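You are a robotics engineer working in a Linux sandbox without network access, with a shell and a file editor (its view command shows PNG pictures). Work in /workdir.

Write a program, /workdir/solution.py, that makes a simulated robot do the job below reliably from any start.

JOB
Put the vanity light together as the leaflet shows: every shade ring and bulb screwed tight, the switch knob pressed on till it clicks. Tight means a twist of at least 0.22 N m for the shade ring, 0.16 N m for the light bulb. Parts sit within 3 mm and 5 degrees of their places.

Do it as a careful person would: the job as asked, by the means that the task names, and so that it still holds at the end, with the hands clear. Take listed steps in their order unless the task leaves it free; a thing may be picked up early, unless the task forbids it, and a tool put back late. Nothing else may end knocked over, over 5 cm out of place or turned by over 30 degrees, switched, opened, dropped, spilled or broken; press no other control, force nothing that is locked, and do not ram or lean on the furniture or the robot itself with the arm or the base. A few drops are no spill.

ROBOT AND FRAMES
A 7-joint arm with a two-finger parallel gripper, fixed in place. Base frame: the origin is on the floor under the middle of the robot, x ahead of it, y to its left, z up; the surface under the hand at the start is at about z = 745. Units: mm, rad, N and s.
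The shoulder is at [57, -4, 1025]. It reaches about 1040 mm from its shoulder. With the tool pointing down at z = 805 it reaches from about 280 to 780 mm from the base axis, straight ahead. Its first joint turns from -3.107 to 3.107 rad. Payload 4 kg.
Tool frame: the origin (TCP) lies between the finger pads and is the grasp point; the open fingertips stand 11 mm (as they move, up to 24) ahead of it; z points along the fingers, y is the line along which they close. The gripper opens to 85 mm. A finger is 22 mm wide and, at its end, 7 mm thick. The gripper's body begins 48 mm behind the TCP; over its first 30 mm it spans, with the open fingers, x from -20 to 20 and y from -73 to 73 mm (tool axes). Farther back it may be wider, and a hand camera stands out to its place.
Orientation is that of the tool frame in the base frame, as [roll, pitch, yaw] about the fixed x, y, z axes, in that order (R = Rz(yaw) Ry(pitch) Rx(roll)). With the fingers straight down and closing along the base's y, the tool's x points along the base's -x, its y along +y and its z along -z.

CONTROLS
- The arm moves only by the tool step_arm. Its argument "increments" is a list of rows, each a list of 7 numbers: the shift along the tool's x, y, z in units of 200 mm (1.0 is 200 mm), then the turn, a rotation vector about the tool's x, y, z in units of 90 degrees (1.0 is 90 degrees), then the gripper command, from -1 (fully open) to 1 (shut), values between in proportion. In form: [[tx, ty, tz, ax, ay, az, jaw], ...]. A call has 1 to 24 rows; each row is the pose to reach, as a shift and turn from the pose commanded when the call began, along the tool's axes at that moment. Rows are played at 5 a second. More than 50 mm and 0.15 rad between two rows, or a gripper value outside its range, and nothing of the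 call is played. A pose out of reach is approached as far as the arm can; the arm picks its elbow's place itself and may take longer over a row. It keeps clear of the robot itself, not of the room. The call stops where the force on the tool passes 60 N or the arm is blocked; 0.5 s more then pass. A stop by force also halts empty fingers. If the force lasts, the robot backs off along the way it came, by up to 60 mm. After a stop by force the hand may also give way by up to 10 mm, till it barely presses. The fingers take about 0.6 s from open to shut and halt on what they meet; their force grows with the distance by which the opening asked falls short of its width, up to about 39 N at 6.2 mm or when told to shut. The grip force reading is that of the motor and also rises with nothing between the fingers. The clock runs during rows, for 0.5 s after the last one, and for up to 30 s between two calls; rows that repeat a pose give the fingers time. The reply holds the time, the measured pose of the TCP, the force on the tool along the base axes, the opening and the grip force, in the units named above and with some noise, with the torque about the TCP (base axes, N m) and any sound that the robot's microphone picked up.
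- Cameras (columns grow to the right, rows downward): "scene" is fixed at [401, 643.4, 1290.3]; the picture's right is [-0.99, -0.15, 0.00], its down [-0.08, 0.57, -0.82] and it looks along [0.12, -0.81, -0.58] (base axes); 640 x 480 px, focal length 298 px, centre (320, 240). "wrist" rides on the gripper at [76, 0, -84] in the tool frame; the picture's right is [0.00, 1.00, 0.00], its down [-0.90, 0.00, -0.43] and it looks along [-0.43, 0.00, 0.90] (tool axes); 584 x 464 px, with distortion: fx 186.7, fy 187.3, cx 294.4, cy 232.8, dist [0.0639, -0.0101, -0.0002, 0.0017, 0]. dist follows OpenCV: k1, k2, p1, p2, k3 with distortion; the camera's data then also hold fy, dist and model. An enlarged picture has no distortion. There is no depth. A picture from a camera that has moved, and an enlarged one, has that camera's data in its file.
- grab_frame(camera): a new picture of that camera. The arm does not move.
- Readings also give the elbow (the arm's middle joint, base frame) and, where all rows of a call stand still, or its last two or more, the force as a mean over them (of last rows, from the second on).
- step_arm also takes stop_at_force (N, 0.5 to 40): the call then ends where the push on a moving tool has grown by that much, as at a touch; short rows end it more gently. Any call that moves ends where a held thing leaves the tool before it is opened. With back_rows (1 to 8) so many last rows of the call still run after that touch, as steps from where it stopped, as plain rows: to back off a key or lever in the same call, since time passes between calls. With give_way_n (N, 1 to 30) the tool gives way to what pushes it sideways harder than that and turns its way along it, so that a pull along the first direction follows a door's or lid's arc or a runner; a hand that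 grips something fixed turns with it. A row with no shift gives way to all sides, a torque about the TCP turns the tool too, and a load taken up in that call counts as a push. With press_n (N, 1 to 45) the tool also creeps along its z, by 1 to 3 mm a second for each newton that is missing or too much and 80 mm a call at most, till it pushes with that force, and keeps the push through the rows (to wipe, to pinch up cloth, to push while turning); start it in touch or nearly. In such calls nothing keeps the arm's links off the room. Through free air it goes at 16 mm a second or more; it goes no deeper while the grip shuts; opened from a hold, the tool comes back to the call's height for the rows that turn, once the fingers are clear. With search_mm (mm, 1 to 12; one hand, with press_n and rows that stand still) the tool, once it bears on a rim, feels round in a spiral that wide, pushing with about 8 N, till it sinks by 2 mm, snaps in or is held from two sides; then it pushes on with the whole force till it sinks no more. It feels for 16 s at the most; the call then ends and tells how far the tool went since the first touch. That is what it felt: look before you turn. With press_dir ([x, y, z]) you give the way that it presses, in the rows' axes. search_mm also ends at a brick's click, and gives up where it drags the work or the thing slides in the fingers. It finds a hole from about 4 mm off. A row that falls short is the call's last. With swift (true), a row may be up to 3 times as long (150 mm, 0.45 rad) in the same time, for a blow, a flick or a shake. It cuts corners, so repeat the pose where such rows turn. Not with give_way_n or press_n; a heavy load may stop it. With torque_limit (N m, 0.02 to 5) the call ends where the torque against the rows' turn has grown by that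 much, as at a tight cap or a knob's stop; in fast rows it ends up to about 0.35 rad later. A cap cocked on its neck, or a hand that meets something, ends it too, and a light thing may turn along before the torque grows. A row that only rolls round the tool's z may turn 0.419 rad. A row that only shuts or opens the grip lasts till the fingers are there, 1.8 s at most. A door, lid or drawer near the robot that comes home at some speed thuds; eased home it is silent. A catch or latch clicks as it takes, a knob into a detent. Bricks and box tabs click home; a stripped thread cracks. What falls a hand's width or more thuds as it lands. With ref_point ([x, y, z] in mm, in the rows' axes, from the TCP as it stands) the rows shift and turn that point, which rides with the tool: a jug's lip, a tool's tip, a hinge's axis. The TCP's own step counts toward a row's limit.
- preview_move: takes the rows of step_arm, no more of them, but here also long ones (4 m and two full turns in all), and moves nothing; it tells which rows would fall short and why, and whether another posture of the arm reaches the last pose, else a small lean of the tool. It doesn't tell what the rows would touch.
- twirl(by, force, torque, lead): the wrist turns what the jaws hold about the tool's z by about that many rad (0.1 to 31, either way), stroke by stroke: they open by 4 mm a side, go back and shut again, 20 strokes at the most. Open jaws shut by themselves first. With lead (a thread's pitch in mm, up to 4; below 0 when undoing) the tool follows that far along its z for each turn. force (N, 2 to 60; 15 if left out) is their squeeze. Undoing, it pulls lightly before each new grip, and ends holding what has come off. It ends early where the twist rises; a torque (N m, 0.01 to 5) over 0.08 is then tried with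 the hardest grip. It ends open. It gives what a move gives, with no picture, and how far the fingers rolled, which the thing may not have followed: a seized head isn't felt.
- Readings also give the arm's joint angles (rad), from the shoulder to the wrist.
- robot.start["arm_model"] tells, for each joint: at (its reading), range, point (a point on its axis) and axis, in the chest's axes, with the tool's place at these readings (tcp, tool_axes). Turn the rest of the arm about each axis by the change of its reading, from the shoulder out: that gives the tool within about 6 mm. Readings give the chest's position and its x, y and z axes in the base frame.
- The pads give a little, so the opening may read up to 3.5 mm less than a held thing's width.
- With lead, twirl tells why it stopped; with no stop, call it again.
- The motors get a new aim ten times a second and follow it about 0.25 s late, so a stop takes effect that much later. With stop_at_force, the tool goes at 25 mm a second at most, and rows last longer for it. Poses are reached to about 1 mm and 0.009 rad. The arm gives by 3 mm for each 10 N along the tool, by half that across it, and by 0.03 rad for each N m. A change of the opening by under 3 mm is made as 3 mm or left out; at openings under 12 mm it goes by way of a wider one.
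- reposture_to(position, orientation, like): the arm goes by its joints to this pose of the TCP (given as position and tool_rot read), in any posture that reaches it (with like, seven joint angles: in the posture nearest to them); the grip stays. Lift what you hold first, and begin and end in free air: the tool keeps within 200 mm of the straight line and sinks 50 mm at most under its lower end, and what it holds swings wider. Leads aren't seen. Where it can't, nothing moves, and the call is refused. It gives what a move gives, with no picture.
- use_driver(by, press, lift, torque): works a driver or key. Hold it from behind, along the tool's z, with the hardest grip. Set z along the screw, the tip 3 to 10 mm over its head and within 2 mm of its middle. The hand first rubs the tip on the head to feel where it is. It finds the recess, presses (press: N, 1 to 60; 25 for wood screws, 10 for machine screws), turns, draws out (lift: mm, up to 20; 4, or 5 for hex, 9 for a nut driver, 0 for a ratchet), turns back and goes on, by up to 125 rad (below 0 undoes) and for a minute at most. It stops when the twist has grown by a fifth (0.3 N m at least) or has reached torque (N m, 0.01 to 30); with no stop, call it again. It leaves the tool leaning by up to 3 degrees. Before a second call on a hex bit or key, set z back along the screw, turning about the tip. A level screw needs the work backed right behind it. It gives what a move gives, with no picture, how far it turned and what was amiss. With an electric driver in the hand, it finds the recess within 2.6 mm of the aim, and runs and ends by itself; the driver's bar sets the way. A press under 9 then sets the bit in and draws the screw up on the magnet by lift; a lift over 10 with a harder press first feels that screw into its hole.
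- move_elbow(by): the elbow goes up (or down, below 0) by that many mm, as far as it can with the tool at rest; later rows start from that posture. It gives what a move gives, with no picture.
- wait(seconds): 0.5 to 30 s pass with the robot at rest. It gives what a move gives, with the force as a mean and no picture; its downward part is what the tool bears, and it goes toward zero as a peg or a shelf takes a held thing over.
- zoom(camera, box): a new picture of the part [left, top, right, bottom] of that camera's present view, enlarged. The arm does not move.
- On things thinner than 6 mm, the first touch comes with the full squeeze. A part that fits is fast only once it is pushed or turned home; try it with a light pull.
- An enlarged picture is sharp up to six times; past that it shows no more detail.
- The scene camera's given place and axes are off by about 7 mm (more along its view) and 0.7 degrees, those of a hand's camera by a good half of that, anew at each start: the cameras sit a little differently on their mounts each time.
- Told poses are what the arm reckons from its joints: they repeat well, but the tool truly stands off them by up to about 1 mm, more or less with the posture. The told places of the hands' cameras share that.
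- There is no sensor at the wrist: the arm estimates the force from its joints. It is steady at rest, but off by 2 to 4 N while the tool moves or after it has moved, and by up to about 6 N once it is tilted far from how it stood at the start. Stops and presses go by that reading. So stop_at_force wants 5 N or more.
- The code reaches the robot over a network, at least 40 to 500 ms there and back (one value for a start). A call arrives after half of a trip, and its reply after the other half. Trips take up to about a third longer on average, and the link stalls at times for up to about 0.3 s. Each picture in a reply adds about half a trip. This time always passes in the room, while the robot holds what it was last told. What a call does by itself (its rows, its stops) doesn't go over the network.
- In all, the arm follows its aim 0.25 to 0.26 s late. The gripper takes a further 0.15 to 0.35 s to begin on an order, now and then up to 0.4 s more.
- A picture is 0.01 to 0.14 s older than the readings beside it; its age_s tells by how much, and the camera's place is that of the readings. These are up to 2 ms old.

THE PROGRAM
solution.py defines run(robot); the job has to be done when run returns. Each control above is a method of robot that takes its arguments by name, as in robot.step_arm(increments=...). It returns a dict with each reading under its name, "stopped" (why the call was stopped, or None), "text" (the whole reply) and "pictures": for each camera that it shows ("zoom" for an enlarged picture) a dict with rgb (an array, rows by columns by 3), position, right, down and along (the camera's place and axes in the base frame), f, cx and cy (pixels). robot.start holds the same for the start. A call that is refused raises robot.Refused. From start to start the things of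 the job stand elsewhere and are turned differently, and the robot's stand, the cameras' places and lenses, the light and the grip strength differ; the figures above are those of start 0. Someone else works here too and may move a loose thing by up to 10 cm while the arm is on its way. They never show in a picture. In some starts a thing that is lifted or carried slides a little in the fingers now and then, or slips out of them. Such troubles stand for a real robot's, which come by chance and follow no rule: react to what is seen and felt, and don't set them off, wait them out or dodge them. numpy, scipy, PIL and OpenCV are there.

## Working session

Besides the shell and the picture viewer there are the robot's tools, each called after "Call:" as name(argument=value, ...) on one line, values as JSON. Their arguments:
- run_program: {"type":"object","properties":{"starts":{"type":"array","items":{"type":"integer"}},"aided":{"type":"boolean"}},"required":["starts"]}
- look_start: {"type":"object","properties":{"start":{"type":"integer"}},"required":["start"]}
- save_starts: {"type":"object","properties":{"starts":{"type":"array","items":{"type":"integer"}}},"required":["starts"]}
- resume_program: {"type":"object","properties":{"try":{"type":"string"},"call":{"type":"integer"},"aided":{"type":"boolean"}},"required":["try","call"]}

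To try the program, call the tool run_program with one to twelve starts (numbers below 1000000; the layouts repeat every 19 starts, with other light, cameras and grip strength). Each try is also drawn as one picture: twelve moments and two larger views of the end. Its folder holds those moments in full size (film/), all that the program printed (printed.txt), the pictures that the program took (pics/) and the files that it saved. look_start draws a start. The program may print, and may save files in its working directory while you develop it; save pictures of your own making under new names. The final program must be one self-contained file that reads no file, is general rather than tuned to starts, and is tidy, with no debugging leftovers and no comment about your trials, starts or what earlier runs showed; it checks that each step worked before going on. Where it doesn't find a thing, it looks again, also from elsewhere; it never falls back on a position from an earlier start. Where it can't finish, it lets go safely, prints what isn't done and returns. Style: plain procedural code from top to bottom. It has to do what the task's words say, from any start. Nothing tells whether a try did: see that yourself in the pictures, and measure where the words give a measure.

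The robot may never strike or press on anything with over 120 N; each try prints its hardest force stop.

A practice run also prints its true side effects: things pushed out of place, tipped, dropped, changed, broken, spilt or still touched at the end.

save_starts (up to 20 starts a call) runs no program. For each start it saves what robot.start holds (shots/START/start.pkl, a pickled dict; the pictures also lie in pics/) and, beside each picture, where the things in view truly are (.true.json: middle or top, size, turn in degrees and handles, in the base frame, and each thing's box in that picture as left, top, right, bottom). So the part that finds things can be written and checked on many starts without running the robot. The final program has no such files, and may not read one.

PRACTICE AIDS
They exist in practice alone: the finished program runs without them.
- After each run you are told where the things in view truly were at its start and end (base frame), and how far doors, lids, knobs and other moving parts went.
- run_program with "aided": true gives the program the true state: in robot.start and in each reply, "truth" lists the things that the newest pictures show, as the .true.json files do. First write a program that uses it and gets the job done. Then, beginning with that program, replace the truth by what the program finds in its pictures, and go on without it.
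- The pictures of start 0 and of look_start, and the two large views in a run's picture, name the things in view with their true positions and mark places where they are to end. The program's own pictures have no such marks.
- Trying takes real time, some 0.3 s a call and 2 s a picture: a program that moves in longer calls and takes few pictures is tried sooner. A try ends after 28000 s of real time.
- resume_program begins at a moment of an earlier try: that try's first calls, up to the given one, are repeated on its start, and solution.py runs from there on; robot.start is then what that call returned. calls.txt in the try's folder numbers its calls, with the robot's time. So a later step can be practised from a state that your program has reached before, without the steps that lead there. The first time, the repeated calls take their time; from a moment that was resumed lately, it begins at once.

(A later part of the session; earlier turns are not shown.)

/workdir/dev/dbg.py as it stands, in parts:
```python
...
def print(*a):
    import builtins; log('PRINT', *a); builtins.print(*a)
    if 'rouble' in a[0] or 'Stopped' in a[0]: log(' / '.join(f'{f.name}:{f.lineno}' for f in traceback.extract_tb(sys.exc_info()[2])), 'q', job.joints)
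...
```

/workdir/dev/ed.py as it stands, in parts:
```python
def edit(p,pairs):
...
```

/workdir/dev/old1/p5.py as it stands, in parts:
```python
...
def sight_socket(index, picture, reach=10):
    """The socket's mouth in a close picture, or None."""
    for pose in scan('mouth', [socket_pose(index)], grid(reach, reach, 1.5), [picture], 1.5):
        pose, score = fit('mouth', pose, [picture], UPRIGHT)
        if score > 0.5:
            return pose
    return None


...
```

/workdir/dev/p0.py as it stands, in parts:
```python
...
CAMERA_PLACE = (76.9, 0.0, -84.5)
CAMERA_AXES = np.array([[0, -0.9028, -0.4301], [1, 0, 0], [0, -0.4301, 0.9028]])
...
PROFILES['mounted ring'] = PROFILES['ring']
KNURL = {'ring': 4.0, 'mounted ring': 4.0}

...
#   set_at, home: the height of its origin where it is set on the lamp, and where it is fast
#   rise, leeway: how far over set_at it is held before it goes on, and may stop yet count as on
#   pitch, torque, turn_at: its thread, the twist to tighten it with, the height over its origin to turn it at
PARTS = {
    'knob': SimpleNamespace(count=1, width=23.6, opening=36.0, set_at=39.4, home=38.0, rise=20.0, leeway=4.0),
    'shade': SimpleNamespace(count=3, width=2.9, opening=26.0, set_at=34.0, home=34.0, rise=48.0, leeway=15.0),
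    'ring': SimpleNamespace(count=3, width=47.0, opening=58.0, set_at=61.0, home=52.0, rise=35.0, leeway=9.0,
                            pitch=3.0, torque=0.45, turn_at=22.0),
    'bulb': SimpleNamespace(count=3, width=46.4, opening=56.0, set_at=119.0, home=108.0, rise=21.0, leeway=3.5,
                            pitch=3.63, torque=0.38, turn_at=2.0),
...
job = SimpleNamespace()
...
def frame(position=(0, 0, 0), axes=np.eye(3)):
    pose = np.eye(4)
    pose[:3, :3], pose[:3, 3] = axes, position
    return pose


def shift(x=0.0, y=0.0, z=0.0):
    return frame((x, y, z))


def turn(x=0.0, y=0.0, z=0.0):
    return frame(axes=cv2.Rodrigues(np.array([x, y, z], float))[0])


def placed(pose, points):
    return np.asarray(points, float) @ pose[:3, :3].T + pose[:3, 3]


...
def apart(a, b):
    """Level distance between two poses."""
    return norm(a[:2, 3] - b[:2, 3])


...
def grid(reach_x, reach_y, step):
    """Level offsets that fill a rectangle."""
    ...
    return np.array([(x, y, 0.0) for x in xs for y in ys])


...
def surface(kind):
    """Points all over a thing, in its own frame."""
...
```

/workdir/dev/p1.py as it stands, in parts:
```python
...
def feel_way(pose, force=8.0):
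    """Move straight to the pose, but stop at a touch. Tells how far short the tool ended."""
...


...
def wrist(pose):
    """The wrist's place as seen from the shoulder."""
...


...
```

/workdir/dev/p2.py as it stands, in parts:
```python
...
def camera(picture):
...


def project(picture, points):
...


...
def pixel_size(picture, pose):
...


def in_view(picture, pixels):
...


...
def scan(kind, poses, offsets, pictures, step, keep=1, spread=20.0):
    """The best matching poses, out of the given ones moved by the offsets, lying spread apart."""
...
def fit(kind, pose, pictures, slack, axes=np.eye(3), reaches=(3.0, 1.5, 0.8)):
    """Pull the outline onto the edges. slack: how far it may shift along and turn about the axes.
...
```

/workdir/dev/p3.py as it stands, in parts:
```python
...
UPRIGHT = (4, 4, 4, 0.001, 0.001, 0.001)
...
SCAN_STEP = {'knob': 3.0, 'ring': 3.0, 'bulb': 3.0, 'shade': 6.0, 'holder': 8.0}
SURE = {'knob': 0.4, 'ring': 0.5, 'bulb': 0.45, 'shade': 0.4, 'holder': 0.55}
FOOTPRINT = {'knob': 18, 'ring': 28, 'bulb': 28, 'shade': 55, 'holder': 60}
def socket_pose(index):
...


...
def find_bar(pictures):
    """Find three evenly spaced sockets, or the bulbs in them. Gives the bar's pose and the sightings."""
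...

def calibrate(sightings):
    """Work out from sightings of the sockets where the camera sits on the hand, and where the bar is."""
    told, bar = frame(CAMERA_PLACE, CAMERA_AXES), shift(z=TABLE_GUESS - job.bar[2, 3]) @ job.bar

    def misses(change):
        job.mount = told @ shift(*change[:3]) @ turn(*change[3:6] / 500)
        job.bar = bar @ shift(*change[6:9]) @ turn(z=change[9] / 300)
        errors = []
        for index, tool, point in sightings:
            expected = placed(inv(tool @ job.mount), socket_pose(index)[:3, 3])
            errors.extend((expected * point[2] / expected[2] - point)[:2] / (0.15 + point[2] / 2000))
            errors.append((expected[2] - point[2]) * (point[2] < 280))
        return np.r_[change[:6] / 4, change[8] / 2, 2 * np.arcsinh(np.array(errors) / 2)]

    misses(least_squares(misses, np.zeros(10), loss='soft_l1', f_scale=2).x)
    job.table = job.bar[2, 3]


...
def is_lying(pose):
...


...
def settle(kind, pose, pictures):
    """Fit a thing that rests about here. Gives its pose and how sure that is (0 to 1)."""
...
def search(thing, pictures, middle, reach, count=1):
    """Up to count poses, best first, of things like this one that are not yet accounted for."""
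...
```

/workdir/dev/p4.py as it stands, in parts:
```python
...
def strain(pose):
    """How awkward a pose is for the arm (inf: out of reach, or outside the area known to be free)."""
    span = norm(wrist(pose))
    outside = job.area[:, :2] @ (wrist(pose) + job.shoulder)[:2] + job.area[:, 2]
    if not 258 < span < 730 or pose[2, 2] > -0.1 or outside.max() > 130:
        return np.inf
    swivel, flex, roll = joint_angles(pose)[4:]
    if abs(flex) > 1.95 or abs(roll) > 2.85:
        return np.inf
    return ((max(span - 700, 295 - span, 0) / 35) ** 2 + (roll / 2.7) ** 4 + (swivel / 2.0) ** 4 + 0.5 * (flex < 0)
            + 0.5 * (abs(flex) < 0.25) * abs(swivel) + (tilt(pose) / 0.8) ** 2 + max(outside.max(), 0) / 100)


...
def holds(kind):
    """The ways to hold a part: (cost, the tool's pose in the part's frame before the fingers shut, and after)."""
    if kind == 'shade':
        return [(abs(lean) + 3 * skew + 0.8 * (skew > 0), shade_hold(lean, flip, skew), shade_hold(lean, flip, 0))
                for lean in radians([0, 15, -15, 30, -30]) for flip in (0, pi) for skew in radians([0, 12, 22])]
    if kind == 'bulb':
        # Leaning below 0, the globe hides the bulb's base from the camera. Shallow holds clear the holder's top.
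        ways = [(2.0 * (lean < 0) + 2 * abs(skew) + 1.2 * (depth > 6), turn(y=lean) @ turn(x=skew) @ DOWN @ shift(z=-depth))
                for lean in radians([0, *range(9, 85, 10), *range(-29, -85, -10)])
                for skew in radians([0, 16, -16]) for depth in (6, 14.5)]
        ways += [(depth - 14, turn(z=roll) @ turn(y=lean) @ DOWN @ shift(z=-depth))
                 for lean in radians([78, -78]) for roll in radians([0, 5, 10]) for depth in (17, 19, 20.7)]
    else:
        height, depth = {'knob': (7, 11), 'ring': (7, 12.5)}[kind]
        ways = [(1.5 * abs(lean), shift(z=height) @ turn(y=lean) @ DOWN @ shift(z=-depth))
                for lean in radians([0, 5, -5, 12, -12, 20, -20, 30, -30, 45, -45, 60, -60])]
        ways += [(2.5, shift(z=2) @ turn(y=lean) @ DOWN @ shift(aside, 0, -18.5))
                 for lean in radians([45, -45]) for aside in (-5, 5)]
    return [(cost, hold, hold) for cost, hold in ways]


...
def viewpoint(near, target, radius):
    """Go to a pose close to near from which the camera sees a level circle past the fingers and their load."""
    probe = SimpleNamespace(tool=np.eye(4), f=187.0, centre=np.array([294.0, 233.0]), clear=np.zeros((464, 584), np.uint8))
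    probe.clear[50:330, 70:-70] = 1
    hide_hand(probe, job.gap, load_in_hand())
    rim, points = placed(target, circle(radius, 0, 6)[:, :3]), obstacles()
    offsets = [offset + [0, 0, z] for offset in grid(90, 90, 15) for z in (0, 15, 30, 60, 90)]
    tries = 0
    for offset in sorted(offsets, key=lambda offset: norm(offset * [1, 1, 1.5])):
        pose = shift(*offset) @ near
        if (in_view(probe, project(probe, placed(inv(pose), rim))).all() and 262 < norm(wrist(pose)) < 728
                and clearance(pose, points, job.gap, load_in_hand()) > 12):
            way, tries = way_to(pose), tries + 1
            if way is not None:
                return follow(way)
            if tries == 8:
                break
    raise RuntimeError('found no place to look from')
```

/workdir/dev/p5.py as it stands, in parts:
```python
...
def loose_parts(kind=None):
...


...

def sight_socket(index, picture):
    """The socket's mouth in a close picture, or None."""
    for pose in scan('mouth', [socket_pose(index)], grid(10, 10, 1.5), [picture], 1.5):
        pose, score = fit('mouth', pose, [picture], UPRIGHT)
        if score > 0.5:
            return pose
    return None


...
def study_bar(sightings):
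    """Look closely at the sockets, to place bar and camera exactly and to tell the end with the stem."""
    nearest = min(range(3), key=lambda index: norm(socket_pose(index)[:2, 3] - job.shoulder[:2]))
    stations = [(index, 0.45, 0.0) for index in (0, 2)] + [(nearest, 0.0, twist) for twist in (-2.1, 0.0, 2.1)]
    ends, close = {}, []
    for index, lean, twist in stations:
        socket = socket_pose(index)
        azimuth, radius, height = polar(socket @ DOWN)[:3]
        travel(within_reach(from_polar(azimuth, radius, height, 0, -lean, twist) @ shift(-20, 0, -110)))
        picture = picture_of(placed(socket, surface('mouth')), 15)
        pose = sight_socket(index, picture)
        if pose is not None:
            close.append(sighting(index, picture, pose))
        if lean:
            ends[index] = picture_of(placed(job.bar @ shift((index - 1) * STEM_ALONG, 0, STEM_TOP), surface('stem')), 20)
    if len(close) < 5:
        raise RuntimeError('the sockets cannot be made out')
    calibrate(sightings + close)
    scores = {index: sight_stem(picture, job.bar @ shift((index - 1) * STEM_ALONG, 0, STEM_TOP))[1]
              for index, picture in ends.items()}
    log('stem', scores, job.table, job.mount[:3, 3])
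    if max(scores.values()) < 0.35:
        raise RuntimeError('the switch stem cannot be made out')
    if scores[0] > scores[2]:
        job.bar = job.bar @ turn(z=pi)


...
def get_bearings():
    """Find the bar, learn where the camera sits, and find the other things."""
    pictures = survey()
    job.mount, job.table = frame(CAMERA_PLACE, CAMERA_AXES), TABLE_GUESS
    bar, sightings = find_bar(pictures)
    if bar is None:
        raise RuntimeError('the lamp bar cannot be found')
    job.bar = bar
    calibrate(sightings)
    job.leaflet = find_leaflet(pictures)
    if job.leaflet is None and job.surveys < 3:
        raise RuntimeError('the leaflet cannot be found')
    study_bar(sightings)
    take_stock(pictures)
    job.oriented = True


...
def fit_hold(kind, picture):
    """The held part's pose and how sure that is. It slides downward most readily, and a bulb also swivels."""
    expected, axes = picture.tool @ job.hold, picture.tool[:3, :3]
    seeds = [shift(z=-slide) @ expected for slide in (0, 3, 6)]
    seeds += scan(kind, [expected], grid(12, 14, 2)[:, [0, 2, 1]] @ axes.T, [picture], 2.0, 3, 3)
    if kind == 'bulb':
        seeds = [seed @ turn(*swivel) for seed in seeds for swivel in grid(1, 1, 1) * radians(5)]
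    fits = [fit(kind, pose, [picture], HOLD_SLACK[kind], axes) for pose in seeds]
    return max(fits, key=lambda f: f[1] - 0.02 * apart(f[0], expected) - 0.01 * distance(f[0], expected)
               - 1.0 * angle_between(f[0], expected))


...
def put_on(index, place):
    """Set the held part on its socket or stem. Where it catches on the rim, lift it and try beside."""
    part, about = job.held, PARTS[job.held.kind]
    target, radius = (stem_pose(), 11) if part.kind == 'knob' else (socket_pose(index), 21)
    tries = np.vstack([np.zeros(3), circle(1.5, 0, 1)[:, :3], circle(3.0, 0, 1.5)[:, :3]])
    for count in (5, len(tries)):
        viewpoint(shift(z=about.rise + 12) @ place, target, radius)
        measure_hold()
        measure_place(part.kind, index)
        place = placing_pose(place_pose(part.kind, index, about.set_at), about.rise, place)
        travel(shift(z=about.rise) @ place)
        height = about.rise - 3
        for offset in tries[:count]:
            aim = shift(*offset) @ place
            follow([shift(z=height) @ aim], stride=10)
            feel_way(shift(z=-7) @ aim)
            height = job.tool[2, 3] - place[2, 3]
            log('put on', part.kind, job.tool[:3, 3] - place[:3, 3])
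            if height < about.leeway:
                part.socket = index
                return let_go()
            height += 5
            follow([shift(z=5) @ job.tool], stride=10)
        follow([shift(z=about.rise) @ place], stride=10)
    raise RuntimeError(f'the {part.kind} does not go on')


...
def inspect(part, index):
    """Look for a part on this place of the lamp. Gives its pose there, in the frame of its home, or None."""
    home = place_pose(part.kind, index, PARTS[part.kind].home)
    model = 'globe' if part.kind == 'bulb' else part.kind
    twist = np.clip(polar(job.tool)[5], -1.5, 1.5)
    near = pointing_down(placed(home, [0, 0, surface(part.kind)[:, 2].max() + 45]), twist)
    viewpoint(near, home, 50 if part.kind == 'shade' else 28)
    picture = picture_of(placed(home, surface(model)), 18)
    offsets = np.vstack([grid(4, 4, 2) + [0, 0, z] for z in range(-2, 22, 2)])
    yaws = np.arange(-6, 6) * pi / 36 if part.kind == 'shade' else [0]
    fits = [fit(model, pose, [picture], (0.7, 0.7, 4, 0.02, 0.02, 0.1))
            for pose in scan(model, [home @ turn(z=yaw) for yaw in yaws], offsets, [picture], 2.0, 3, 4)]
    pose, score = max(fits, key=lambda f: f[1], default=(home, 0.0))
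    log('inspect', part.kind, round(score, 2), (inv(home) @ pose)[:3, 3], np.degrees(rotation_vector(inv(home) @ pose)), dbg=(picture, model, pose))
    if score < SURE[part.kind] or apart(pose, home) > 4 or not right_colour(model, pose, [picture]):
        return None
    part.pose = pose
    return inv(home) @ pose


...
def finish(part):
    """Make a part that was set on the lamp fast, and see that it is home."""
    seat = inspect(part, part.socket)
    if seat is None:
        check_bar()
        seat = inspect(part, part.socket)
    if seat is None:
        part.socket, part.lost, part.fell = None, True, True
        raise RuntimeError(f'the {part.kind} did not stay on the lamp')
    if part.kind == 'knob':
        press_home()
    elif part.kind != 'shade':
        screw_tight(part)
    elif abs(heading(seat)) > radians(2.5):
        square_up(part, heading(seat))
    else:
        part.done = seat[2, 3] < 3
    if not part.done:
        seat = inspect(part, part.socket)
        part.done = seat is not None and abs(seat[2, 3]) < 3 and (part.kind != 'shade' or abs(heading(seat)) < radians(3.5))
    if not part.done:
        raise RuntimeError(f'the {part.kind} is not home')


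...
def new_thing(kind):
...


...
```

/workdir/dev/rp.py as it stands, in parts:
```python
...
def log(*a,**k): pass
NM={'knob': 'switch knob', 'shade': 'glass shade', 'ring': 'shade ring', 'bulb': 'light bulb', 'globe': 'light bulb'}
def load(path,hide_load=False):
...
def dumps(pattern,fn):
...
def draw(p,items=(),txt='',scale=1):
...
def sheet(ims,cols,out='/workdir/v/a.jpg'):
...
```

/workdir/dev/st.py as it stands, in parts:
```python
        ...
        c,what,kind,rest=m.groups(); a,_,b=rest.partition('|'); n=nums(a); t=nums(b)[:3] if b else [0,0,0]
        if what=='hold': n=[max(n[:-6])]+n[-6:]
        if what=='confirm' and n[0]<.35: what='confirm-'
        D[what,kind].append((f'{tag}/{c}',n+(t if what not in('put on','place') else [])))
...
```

View /workdir/v/a.jpg

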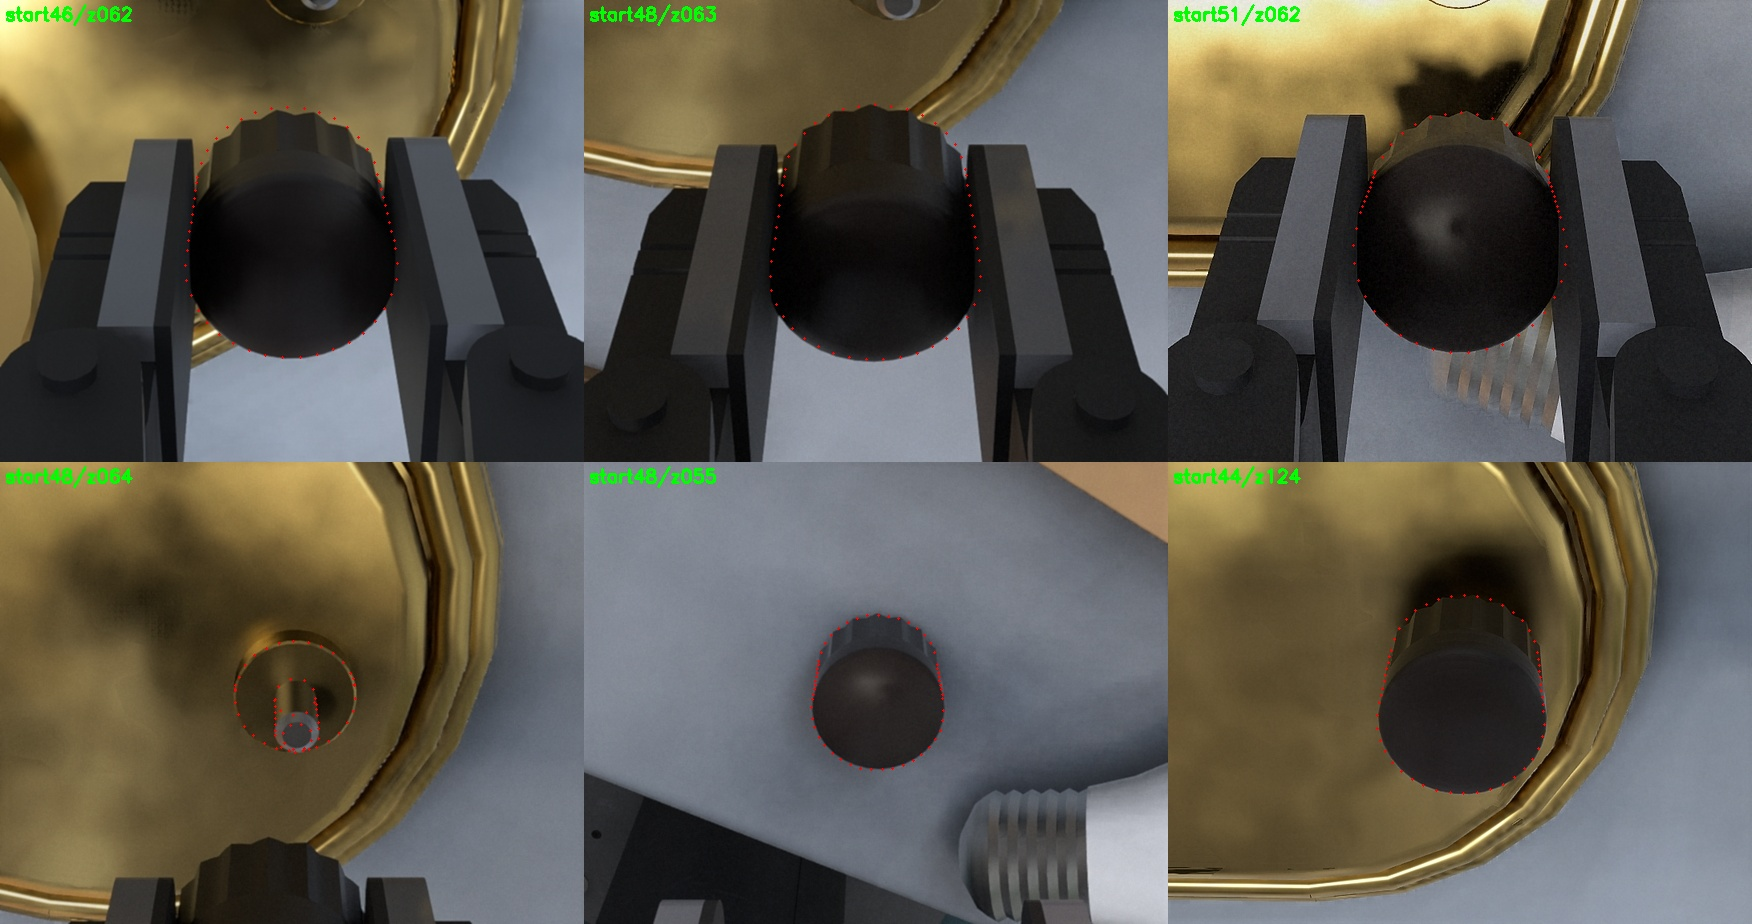

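```bash
cd /workdir/dev; cat > y5.py <<'EOF'
exec(open('/workdir/dev/rp.py').read())
ims=[]
for f in dumps('022*44','study_bar')[:7]:
    p=load(f); i=min(range(3),key=lambda i:norm(project(p,socket_pose(i)[:3,3])-[292,231]))
    if pixel_size(p,socket_pose(i))>.5 or norm(project(p,socket_pose(i)[:3,3])-[292,231])>150: continue
    c=scan('mouth', [socket_pose(i)], grid(10, 10, 1.5), [p], 1.5); q,s=fit('mouth',c[0],[p],UPRIGHT)
    print(f[-8:],s,q[:3,3]-socket_pose(i)[:3,3],job.mount[:3,3],job.table)
    ims.append(draw(p,[('mouth',socket_pose(i)),('mouth',q,(0,255,0))],scale=.6))
sheet(ims,5)
EOF
python3 y5.py; grep -h " stem " ../runs/022*/log.txt | cut -c1-120
```

```text
z026.pkl 1.0 [-1.28 -4.37 -1.43] [ 77.23 -15.44 -96.17] 750.315761380836
z030.pkl 0.958904109589041 [ 2.75 -8.11 -1.44] [ 77.23 -15.44 -96.17] 750.315761380836
z035.pkl 0.21232876712328766 [-4.74 -6.24  1.22] [ 77.23 -15.44 -96.17] 750.315761380836
z038.pkl 0.9794520547945206 [ 0.8  -3.91 -1.78] [ 77.23 -15.44 -96.17] 750.315761380836
z041.pkl 0.19863013698630136 [-0.82 -9.43 -1.46] [ 77.23 -15.44 -96.17] 750.315761380836
[82 136s] stem {0: 0.8470588235294118, 2: 0.15294117647058825} 744.33 [ 79.9    4.74 -89.65]
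[41 67s] stem {0: 0.8117647058823529, 2: 0.12941176470588237} 744.03 [ 79.43  -1.1  -85.93]
[41 70s] stem {0: 0.7411764705882353, 2: 0.12941176470588237} 744.24 [ 76.31  -3.   -94.08]
[40 67s] stem {0: 0.8352941176470589, 2: 0.16470588235294117} 744.59 [ 84.25   0.26 -89.87]
[40 68s] stem {0: 0.17647058823529413, 2: 0.8117647058823529} 744.75 [ 82.28  -0.68 -92.82]
[40 67s] stem {0: 0.27058823529411763, 2: 0.6588235294117647} 744.21 [ 75.63   2.79 -80.97]
[41 77s] stem {0: 0.7764705882352941, 2: 0.2823529411764706} 744.47 [ 82.09   0.31 -90.92]
[40 73s] stem {0: 0.12941176470588237, 2: 0.8117647058823529} 744.35 [ 77.27  -5.63 -85.72]
[41 81s] stem {0: 0.8588235294117647, 2: 0.16470588235294117} 744.83 [ 78.9   -0.11 -88.08]
[40 65s] stem {0: 0.21176470588235294, 2: 0.788235294117647} 745.21 [ 75.22   1.83 -83.5 ]
[40 67s] stem {0: 0.2, 2: 0.788235294117647} 745.56 [ 74.72  -0.93 -85.89]
[41 72s] stem {0: 0.788235294117647, 2: 0.17647058823529413} 743.81 [ 77.9   -2.02 -86.55]
```

View /workdir/v/a.jpg

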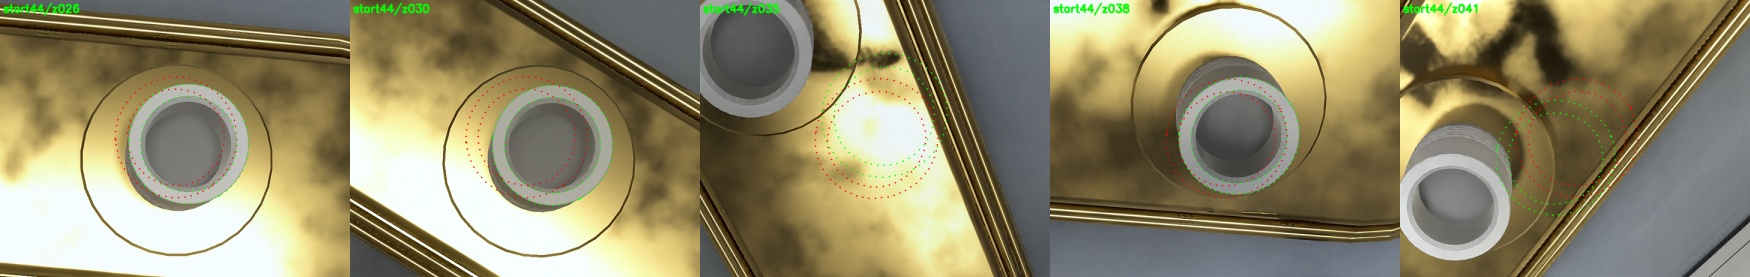

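```bash
cd /workdir/dev; cat > e_.py <<'EOF'
from ed import edit
edit('p0.py',[
("KNURL = {'ring': 4.0, 'mounted ring': 4.0}","KNURL = {'knob': 4.5, 'ring': 4.0, 'mounted ring': 4.0}"),
("#   rise, leeway: how far over set_at it is held before it goes on, and may stop yet count as on\n",
 "#   rise, leeway: how far over set_at it is held before it goes on, and may stop yet count as on\n#   push: the force that it may meet on its way on\n"),
("rise=20.0, leeway=4.0)","rise=20.0, leeway=4.0, push=15.0)"),
("rise=48.0, leeway=15.0)","rise=48.0, leeway=15.0, push=8.0)"),
("rise=35.0, leeway=9.0,","rise=35.0, leeway=9.0, push=8.0,"),
("rise=21.0, leeway=3.5,","rise=21.0, leeway=3.5, push=8.0,"),
])
edit('p3.py',[
("def calibrate(sightings):\n    \"\"\"Work out from sightings of the sockets where the camera sits on the hand, and where the bar is.\"\"\"",
 "def calibrate(sightings, slack):\n    \"\"\"Work out from sightings of the sockets where the camera sits (about slack from its told place), and the bar.\"\"\""),
("np.r_[change[:6] / 4, change[8] / 2,","np.r_[change[:3] / slack, change[3:6] / 4, change[8] / 2,"),
("SURE = {'knob': 0.4, 'ring': 0.5, 'bulb': 0.45, 'shade': 0.4, 'holder': 0.55}","SURE = {'knob': 0.5, 'ring': 0.62, 'mounted ring': 0.58, 'bulb': 0.55, 'globe': 0.6, 'shade': 0.45, 'holder': 0.55}"),
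])
edit('p4.py',[
("pose[2, 2] > -0.1","pose[2, 2] > -0.3"),
("(2.0 * (lean < 0)","(4.0 * (lean < 0)"),
("""        pose = shift(*offset) @ near
        if (in_view""","""        pose = shift(*offset) @ near
        steep = (pose @ job.mount)[2, 3] - target[2, 3] > 0.6 * apart(pose @ job.mount, target)
        if (steep and in_view"""),
("""in_view(probe, project(probe, placed(inv(pose), rim))).all() and 262 < norm(wrist(pose)) < 728
                and clearance""","""in_view(probe, project(probe, placed(inv(pose), rim))).all()
                and 262 < norm(wrist(pose)) < 728 and clearance"""),
("Go to a pose close to near from which the camera sees a level circle past the fingers and their load.","Go to a pose close to near from which the camera looks down on a level circle, past the fingers and their load."),
("for z in (0, 15, 30, 60, 90)]","for z in range(0, 106, 15)]"),
])
edit('p5.py',[
("def sight_socket(index, picture):","def sight_socket(index, picture, reach):"),
("grid(10, 10, 1.5), [picture], 1.5)","grid(reach, reach, 1.5), [picture], 1.5)"),
("""surface('mouth')), 15)
        pose = sight_socket(index, picture)""","""surface('mouth')), 22)
        pose = sight_socket(index, picture, 24)"""),
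("calibrate(sightings + close)","calibrate(sightings + close, 4.0)"),
("    calibrate(sightings)\n","    calibrate(sightings, 0.3)\n"),
("        pose = sight_socket(index, picture)\n    log('place'","        pose = sight_socket(index, picture, 10)\n    log('place'"),
("f[1] - 0.02 * apart(f[0], expected)","f[1] - 0.04 * apart(f[0], expected)"),
("feel_way(shift(z=-7) @ aim)","feel_way(shift(z=-7) @ aim, about.push)"),
(("    model = 'globe' if part.kind","    twist = np.clip"),"    model = {'bulb': 'globe', 'ring': 'mounted ring'}.get(part.kind, part.kind)\n"),
(("    fits = [fit(model, pose, [picture], (0.7","    log('inspect'"),"""    seeds = scan(model, [home @ turn(z=yaw) for yaw in yaws], offsets, [picture], 2.0, 3, 4)
    seeds += [shift(z=height) @ home for height in range(0, 13, 3)]
    fits = [fit(model, pose, [picture], (0.7, 0.7, 4, 0.02, 0.02, 0.1)) for pose in seeds]
    pose, score = max(fits, key=lambda f: f[1] - 0.04 * apart(f[0], home))
"""),
("if score < SURE[part.kind] or apart","if score < SURE[model] or apart"),
("""    if seat is None:
        part.socket, part.lost, part.fell = None, True, True
""","""    if seat is None:
        if not (part.screwed or part.kind == 'knob' and job.clicked):
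            part.socket, part.lost, part.fell = None, True, True
"""),
("abs(seat[2, 3]) < 3 and","abs(seat[2, 3]) < 3.5 and"),
])
edit('st.py',[("        if what=='hold': n=[max(n[:-6])]+n[-6:]\n","        if what=='hold': n=[max(n[:-6])]+n[-6:]\n")])
EOF
python3 e_.py; cat > y8.py <<'EOF'
exec(open('/workdir/dev/rp.py').read())
# first-stage calibration against the final one; false positives and true scores on survey and overlook pictures
import collections
T=collections.defaultdict(list); F=collections.defaultdict(list)
for d in sorted(glob.glob('/workdir/runs/022*'))[int(sys.argv[1])::2]:
    pat=d.split('/')[-1]
    sv=dumps(pat,'survey'); pics=[load(f) for f in sv[:10]]
    load(dumps(pat,'overlook')[0]); mount,bar=job.mount,job.bar; full=dict(vars(job))
    job.mount,job.table=frame(CAMERA_PLACE,CAMERA_AXES),745.
    job.bar,s=find_bar(pics); calibrate(s,.3)
    print(pat,'mount',(job.mount-mount)[:3,3],'bar',(job.bar-bar)[:3,3],flush=True)
    groups=[(sv[-10:],None)]+[([f],1) for f in dumps(pat,'look_round')[:10]]
    for fs,single in groups:
        if len(sv)<=20 and not single and 'get_bearings' in load(fs[0]).stack:
            ps=[load(f) for f in fs]; vars(job).update(full)
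        else: ps=[load(f) for f in fs]
        truth=[t for p in ps for t in p.truth]
        for kind in PARTS:
            for part in loose_parts(kind):
                if single and not(in_view(ps[0],project(ps[0],placed(part.pose,surface(kind)))).mean()>.95 and apart(part.pose,camera(ps[0]))<200): continue
                q,sc=settle(kind,part.pose,ps); c=placed(q,{'shade':[0,0,30],'bulb':[0,0,-18]}.get(kind,[0,0,0]))
                if any(t['name']==NM[kind] and norm(t['centre']-c)<5 for t in truth): T[kind,single].append(round(sc,2))
            ghost=new_thing(kind); ghost.fell=True; old=SURE[kind]; SURE[kind]=.3
            mid=job.bar if not single else frame(ps[0].tool[:3,3])
            for q in search(ghost,ps,mid,(650,400) if not single else (160,160),1):
                sc=settle(kind,q,ps)[1]; c=placed(q,{'shade':[0,0,30],'bulb':[0,0,-18]}.get(kind,[0,0,0]))
                if not any(t['name']==NM[kind] and norm(t['centre']-c)<8 for t in truth): F[kind,single].append((round(sc,2),fs[0][-11:-4],q[:3,3].round().tolist(),int(is_lying(q))))
            SURE[kind]=old
for k in sorted(T,key=str): print(k,'true',len(T[k]),sorted(T[k])[:4],'false',sorted(F[k],reverse=True)[:3])
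EOF
(OMP_NUM_THREADS=1 timeout 570 python3 y8.py 0 > /tmp/a.txt &  OMP_NUM_THREADS=1 timeout 570 python3 y8.py 1 > /tmp/b.txt; wait); cat /tmp/a.txt /tmp/b.txt
```

```text
022_start44 mount [-2.98 -4.76  5.06] bar [-4.44  4.53 -0.38]
022_start46 mount [0.58 3.03 9.37] bar [-0.94 -6.8  -2.08]
022_start49 mount [-5.35  0.71  8.12] bar [ 2.44 -8.84 -7.65]
022_start51 mount [-5.   -0.35  6.19] bar [-1.43 -1.05 -4.09]
022_start53 mount [-1.9   0.12  3.34] bar [-0.33  0.14 -2.43]
022_start55 mount [2.18 0.92 1.26] bar [ 0.78 -1.89  0.07]
('bulb', 1) true 37 [0.8, 0.8, 0.82, 0.84] false [(0.52, '49/z182', [157.0, 204.0, 768.0], 1), (0.47, '49/z224', [201.0, 270.0, 768.0], 1), (0.45, '44/z304', [664.0, 434.0, 790.0], 1)]
('bulb', None) true 15 [0.85, 0.85, 0.86, 0.87] false [(0.42, '49/z004', [607.0, 267.0, 790.0], 1), (0.4, '44/z045', [684.0, 187.0, 790.0], 1), (0.38, '53/z004', [614.0, 12.0, 790.0], 1)]
('knob', 1) true 6 [0.84, 0.97, 1.0, 1.0] false [(0.96, '51/z415', [510.0, 66.0, 777.0], 0), (0.85, '44/z220', [508.0, 118.0, 777.0], 0), (0.83, '46/z347', [449.0, 122.0, 756.0], 1)]
('knob', None) true 3 [0.96, 0.99, 1.0] false [(0.54, '46/z720', [451.0, 125.0, 755.0], 0), (0.53, '44/z045', [700.0, 354.0, 778.0], 1), (0.48, '55/z584', [404.0, -27.0, 758.0], 1)]
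('ring', 1) true 30 [0.54, 0.72, 0.73, 0.73] false [(0.95, '49/z400', [559.0, 187.0, 768.0], 1), (0.83, '53/z138', [274.0, -86.0, 768.0], 1), (0.79, '49/z268', [285.0, 91.0, 768.0], 1)]
('ring', None) true 10 [0.8, 0.8, 0.82, 0.82] false [(0.75, '49/z004', [660.0, 751.0, 768.0], 1), (0.47, '53/z004', [571.0, -27.0, 790.0], 1), (0.46, '51/z825', [620.0, -114.0, 790.0], 1)]
('shade', 1) true 13 [0.81, 0.84, 0.87, 0.87] false [(0.33, '51/z188', [637.0, -117.0, 766.0], 0), (0.29, '51/z247', [341.0, 182.0, 744.0], 0), (0.29, '44/z346', [289.0, 223.0, 744.0], 0)]
('shade', None) true 9 [0.76, 0.78, 0.81, 0.82] false []
022_start45 mount [-2.49  1.11  1.4 ] bar [-0.07 -0.26 -1.63]
022_start48 mount [-7.34 -0.26  5.24] bar [-1.46 -3.11 -2.45]
022_start50 mount [ 1.29 -2.78 -3.24] bar [3.2  2.75 2.15]
022_start52 mount [-0.36  5.59  1.15] bar [-2.1  -2.35  0.99]
022_start54 mount [ 1.57 -1.79 -0.81] bar [1.13 0.95 0.87]
022_start66 mount [-1.01  2.01  1.98] bar [ 1.   -1.52 -1.68]
('bulb', 1) true 35 [0.74, 0.81, 0.82, 0.83] false [(0.51, '52/z377', [330.0, 97.0, 768.0], 1), (0.47, '52/z425', [651.0, 309.0, 790.0], 1), (0.47, '52/z180', [579.0, 457.0, 790.0], 1)]
('bulb', None) true 18 [0.8, 0.82, 0.82, 0.83] false [(0.59, '50/z004', [789.0, 666.0, 768.0], 1), (0.39, '66/z388', [665.0, -25.0, 789.0], 1), (0.39, '48/z004', [619.0, 381.0, 790.0], 1)]
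('knob', 1) true 6 [0.95, 0.96, 1.0, 1.0] false [(0.86, '48/z456', [471.0, 8.0, 778.0], 0), (0.84, '52/z377', [451.0, 262.0, 777.0], 0), (0.8, '66/z181', [510.0, 92.0, 777.0], 0)]
('knob', None) true 4 [0.92, 0.99, 1.0, 1.0] false [(0.62, '66/z388', [637.0, -161.0, 756.0], 1), (0.56, '52/z004', [659.0, -116.0, 756.0], 1), (0.5, '50/z004', [412.0, 65.0, 777.0], 0)]
('ring', 1) true 36 [0.7, 0.75, 0.76, 0.76] false [(0.84, '52/z092', [303.0, -81.0, 768.0], 1), (0.7, '45/z392', [684.0, 232.0, 789.0], 1), (0.69, '54/z110', [426.0, -61.0, 790.0], 1)]
('ring', None) true 14 [0.8, 0.8, 0.81, 0.82] false [(0.61, '54/z004', [558.0, 654.0, 768.0], 1), (0.57, '45/z619', [737.0, 228.0, 789.0], 1), (0.51, '48/z004', [569.0, 20.0, 790.0], 1)]
('shade', 1) true 11 [0.77, 0.78, 0.8, 0.81] false [(0.36, '50/z257', [248.0, 218.0, 744.0], 0), (0.32, '54/z088', [565.0, 3.0, 767.0], 0), (0.32, '48/z414', [616.0, -5.0, 767.0], 0)]
('shade', None) true 12 [0.76, 0.78, 0.81, 0.81] false []
```

```bash
cd /workdir; ls; ls dev; wc -l dev/p?.py dev/dbg.py; cat dev/build.sh; nproc
```

```text
data
dev
pics
runs
shots
solution.py
start0
tmp_list.py
v
base.py
build.sh
dbg.py
e.npy
e1.py
e_.py
ed.py
g1.py
g2.py
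g3.py
h.py
hand.py
kin.py
lg.sh
mk_layouts.py
mosaic.py
old1
p0.py
p1.py
p2.py
p3.py
p4.py
p5.py
plan.py
rp.py
sheet.py
show.py
sim.py
st.py
t1.py
t2.py
t3.py
t4.py
t5.py
t6.py
vis0.py
x1.py
x2.py
x3.py
x4.py
y1.py
y2.py
y3.py
y4.py
y5.py
y6.py
y7.py
y8.py
zp.py
  289 dev/p0.py
  124 dev/p1.py
  201 dev/p2.py
  233 dev/p3.py
  199 dev/p4.py
  573 dev/p5.py
   51 dev/dbg.py
 1670 total
#!/bin/bash
cd /workdir/dev; cat p0.py p1.py p2.py p3.py p4.py p5.py dbg.py > ../solution.py; python3 -m pyflakes ../solution.py 2>/dev/null || python3 -c "import ast;ast.parse(open('../solution.py').read())"
2
```

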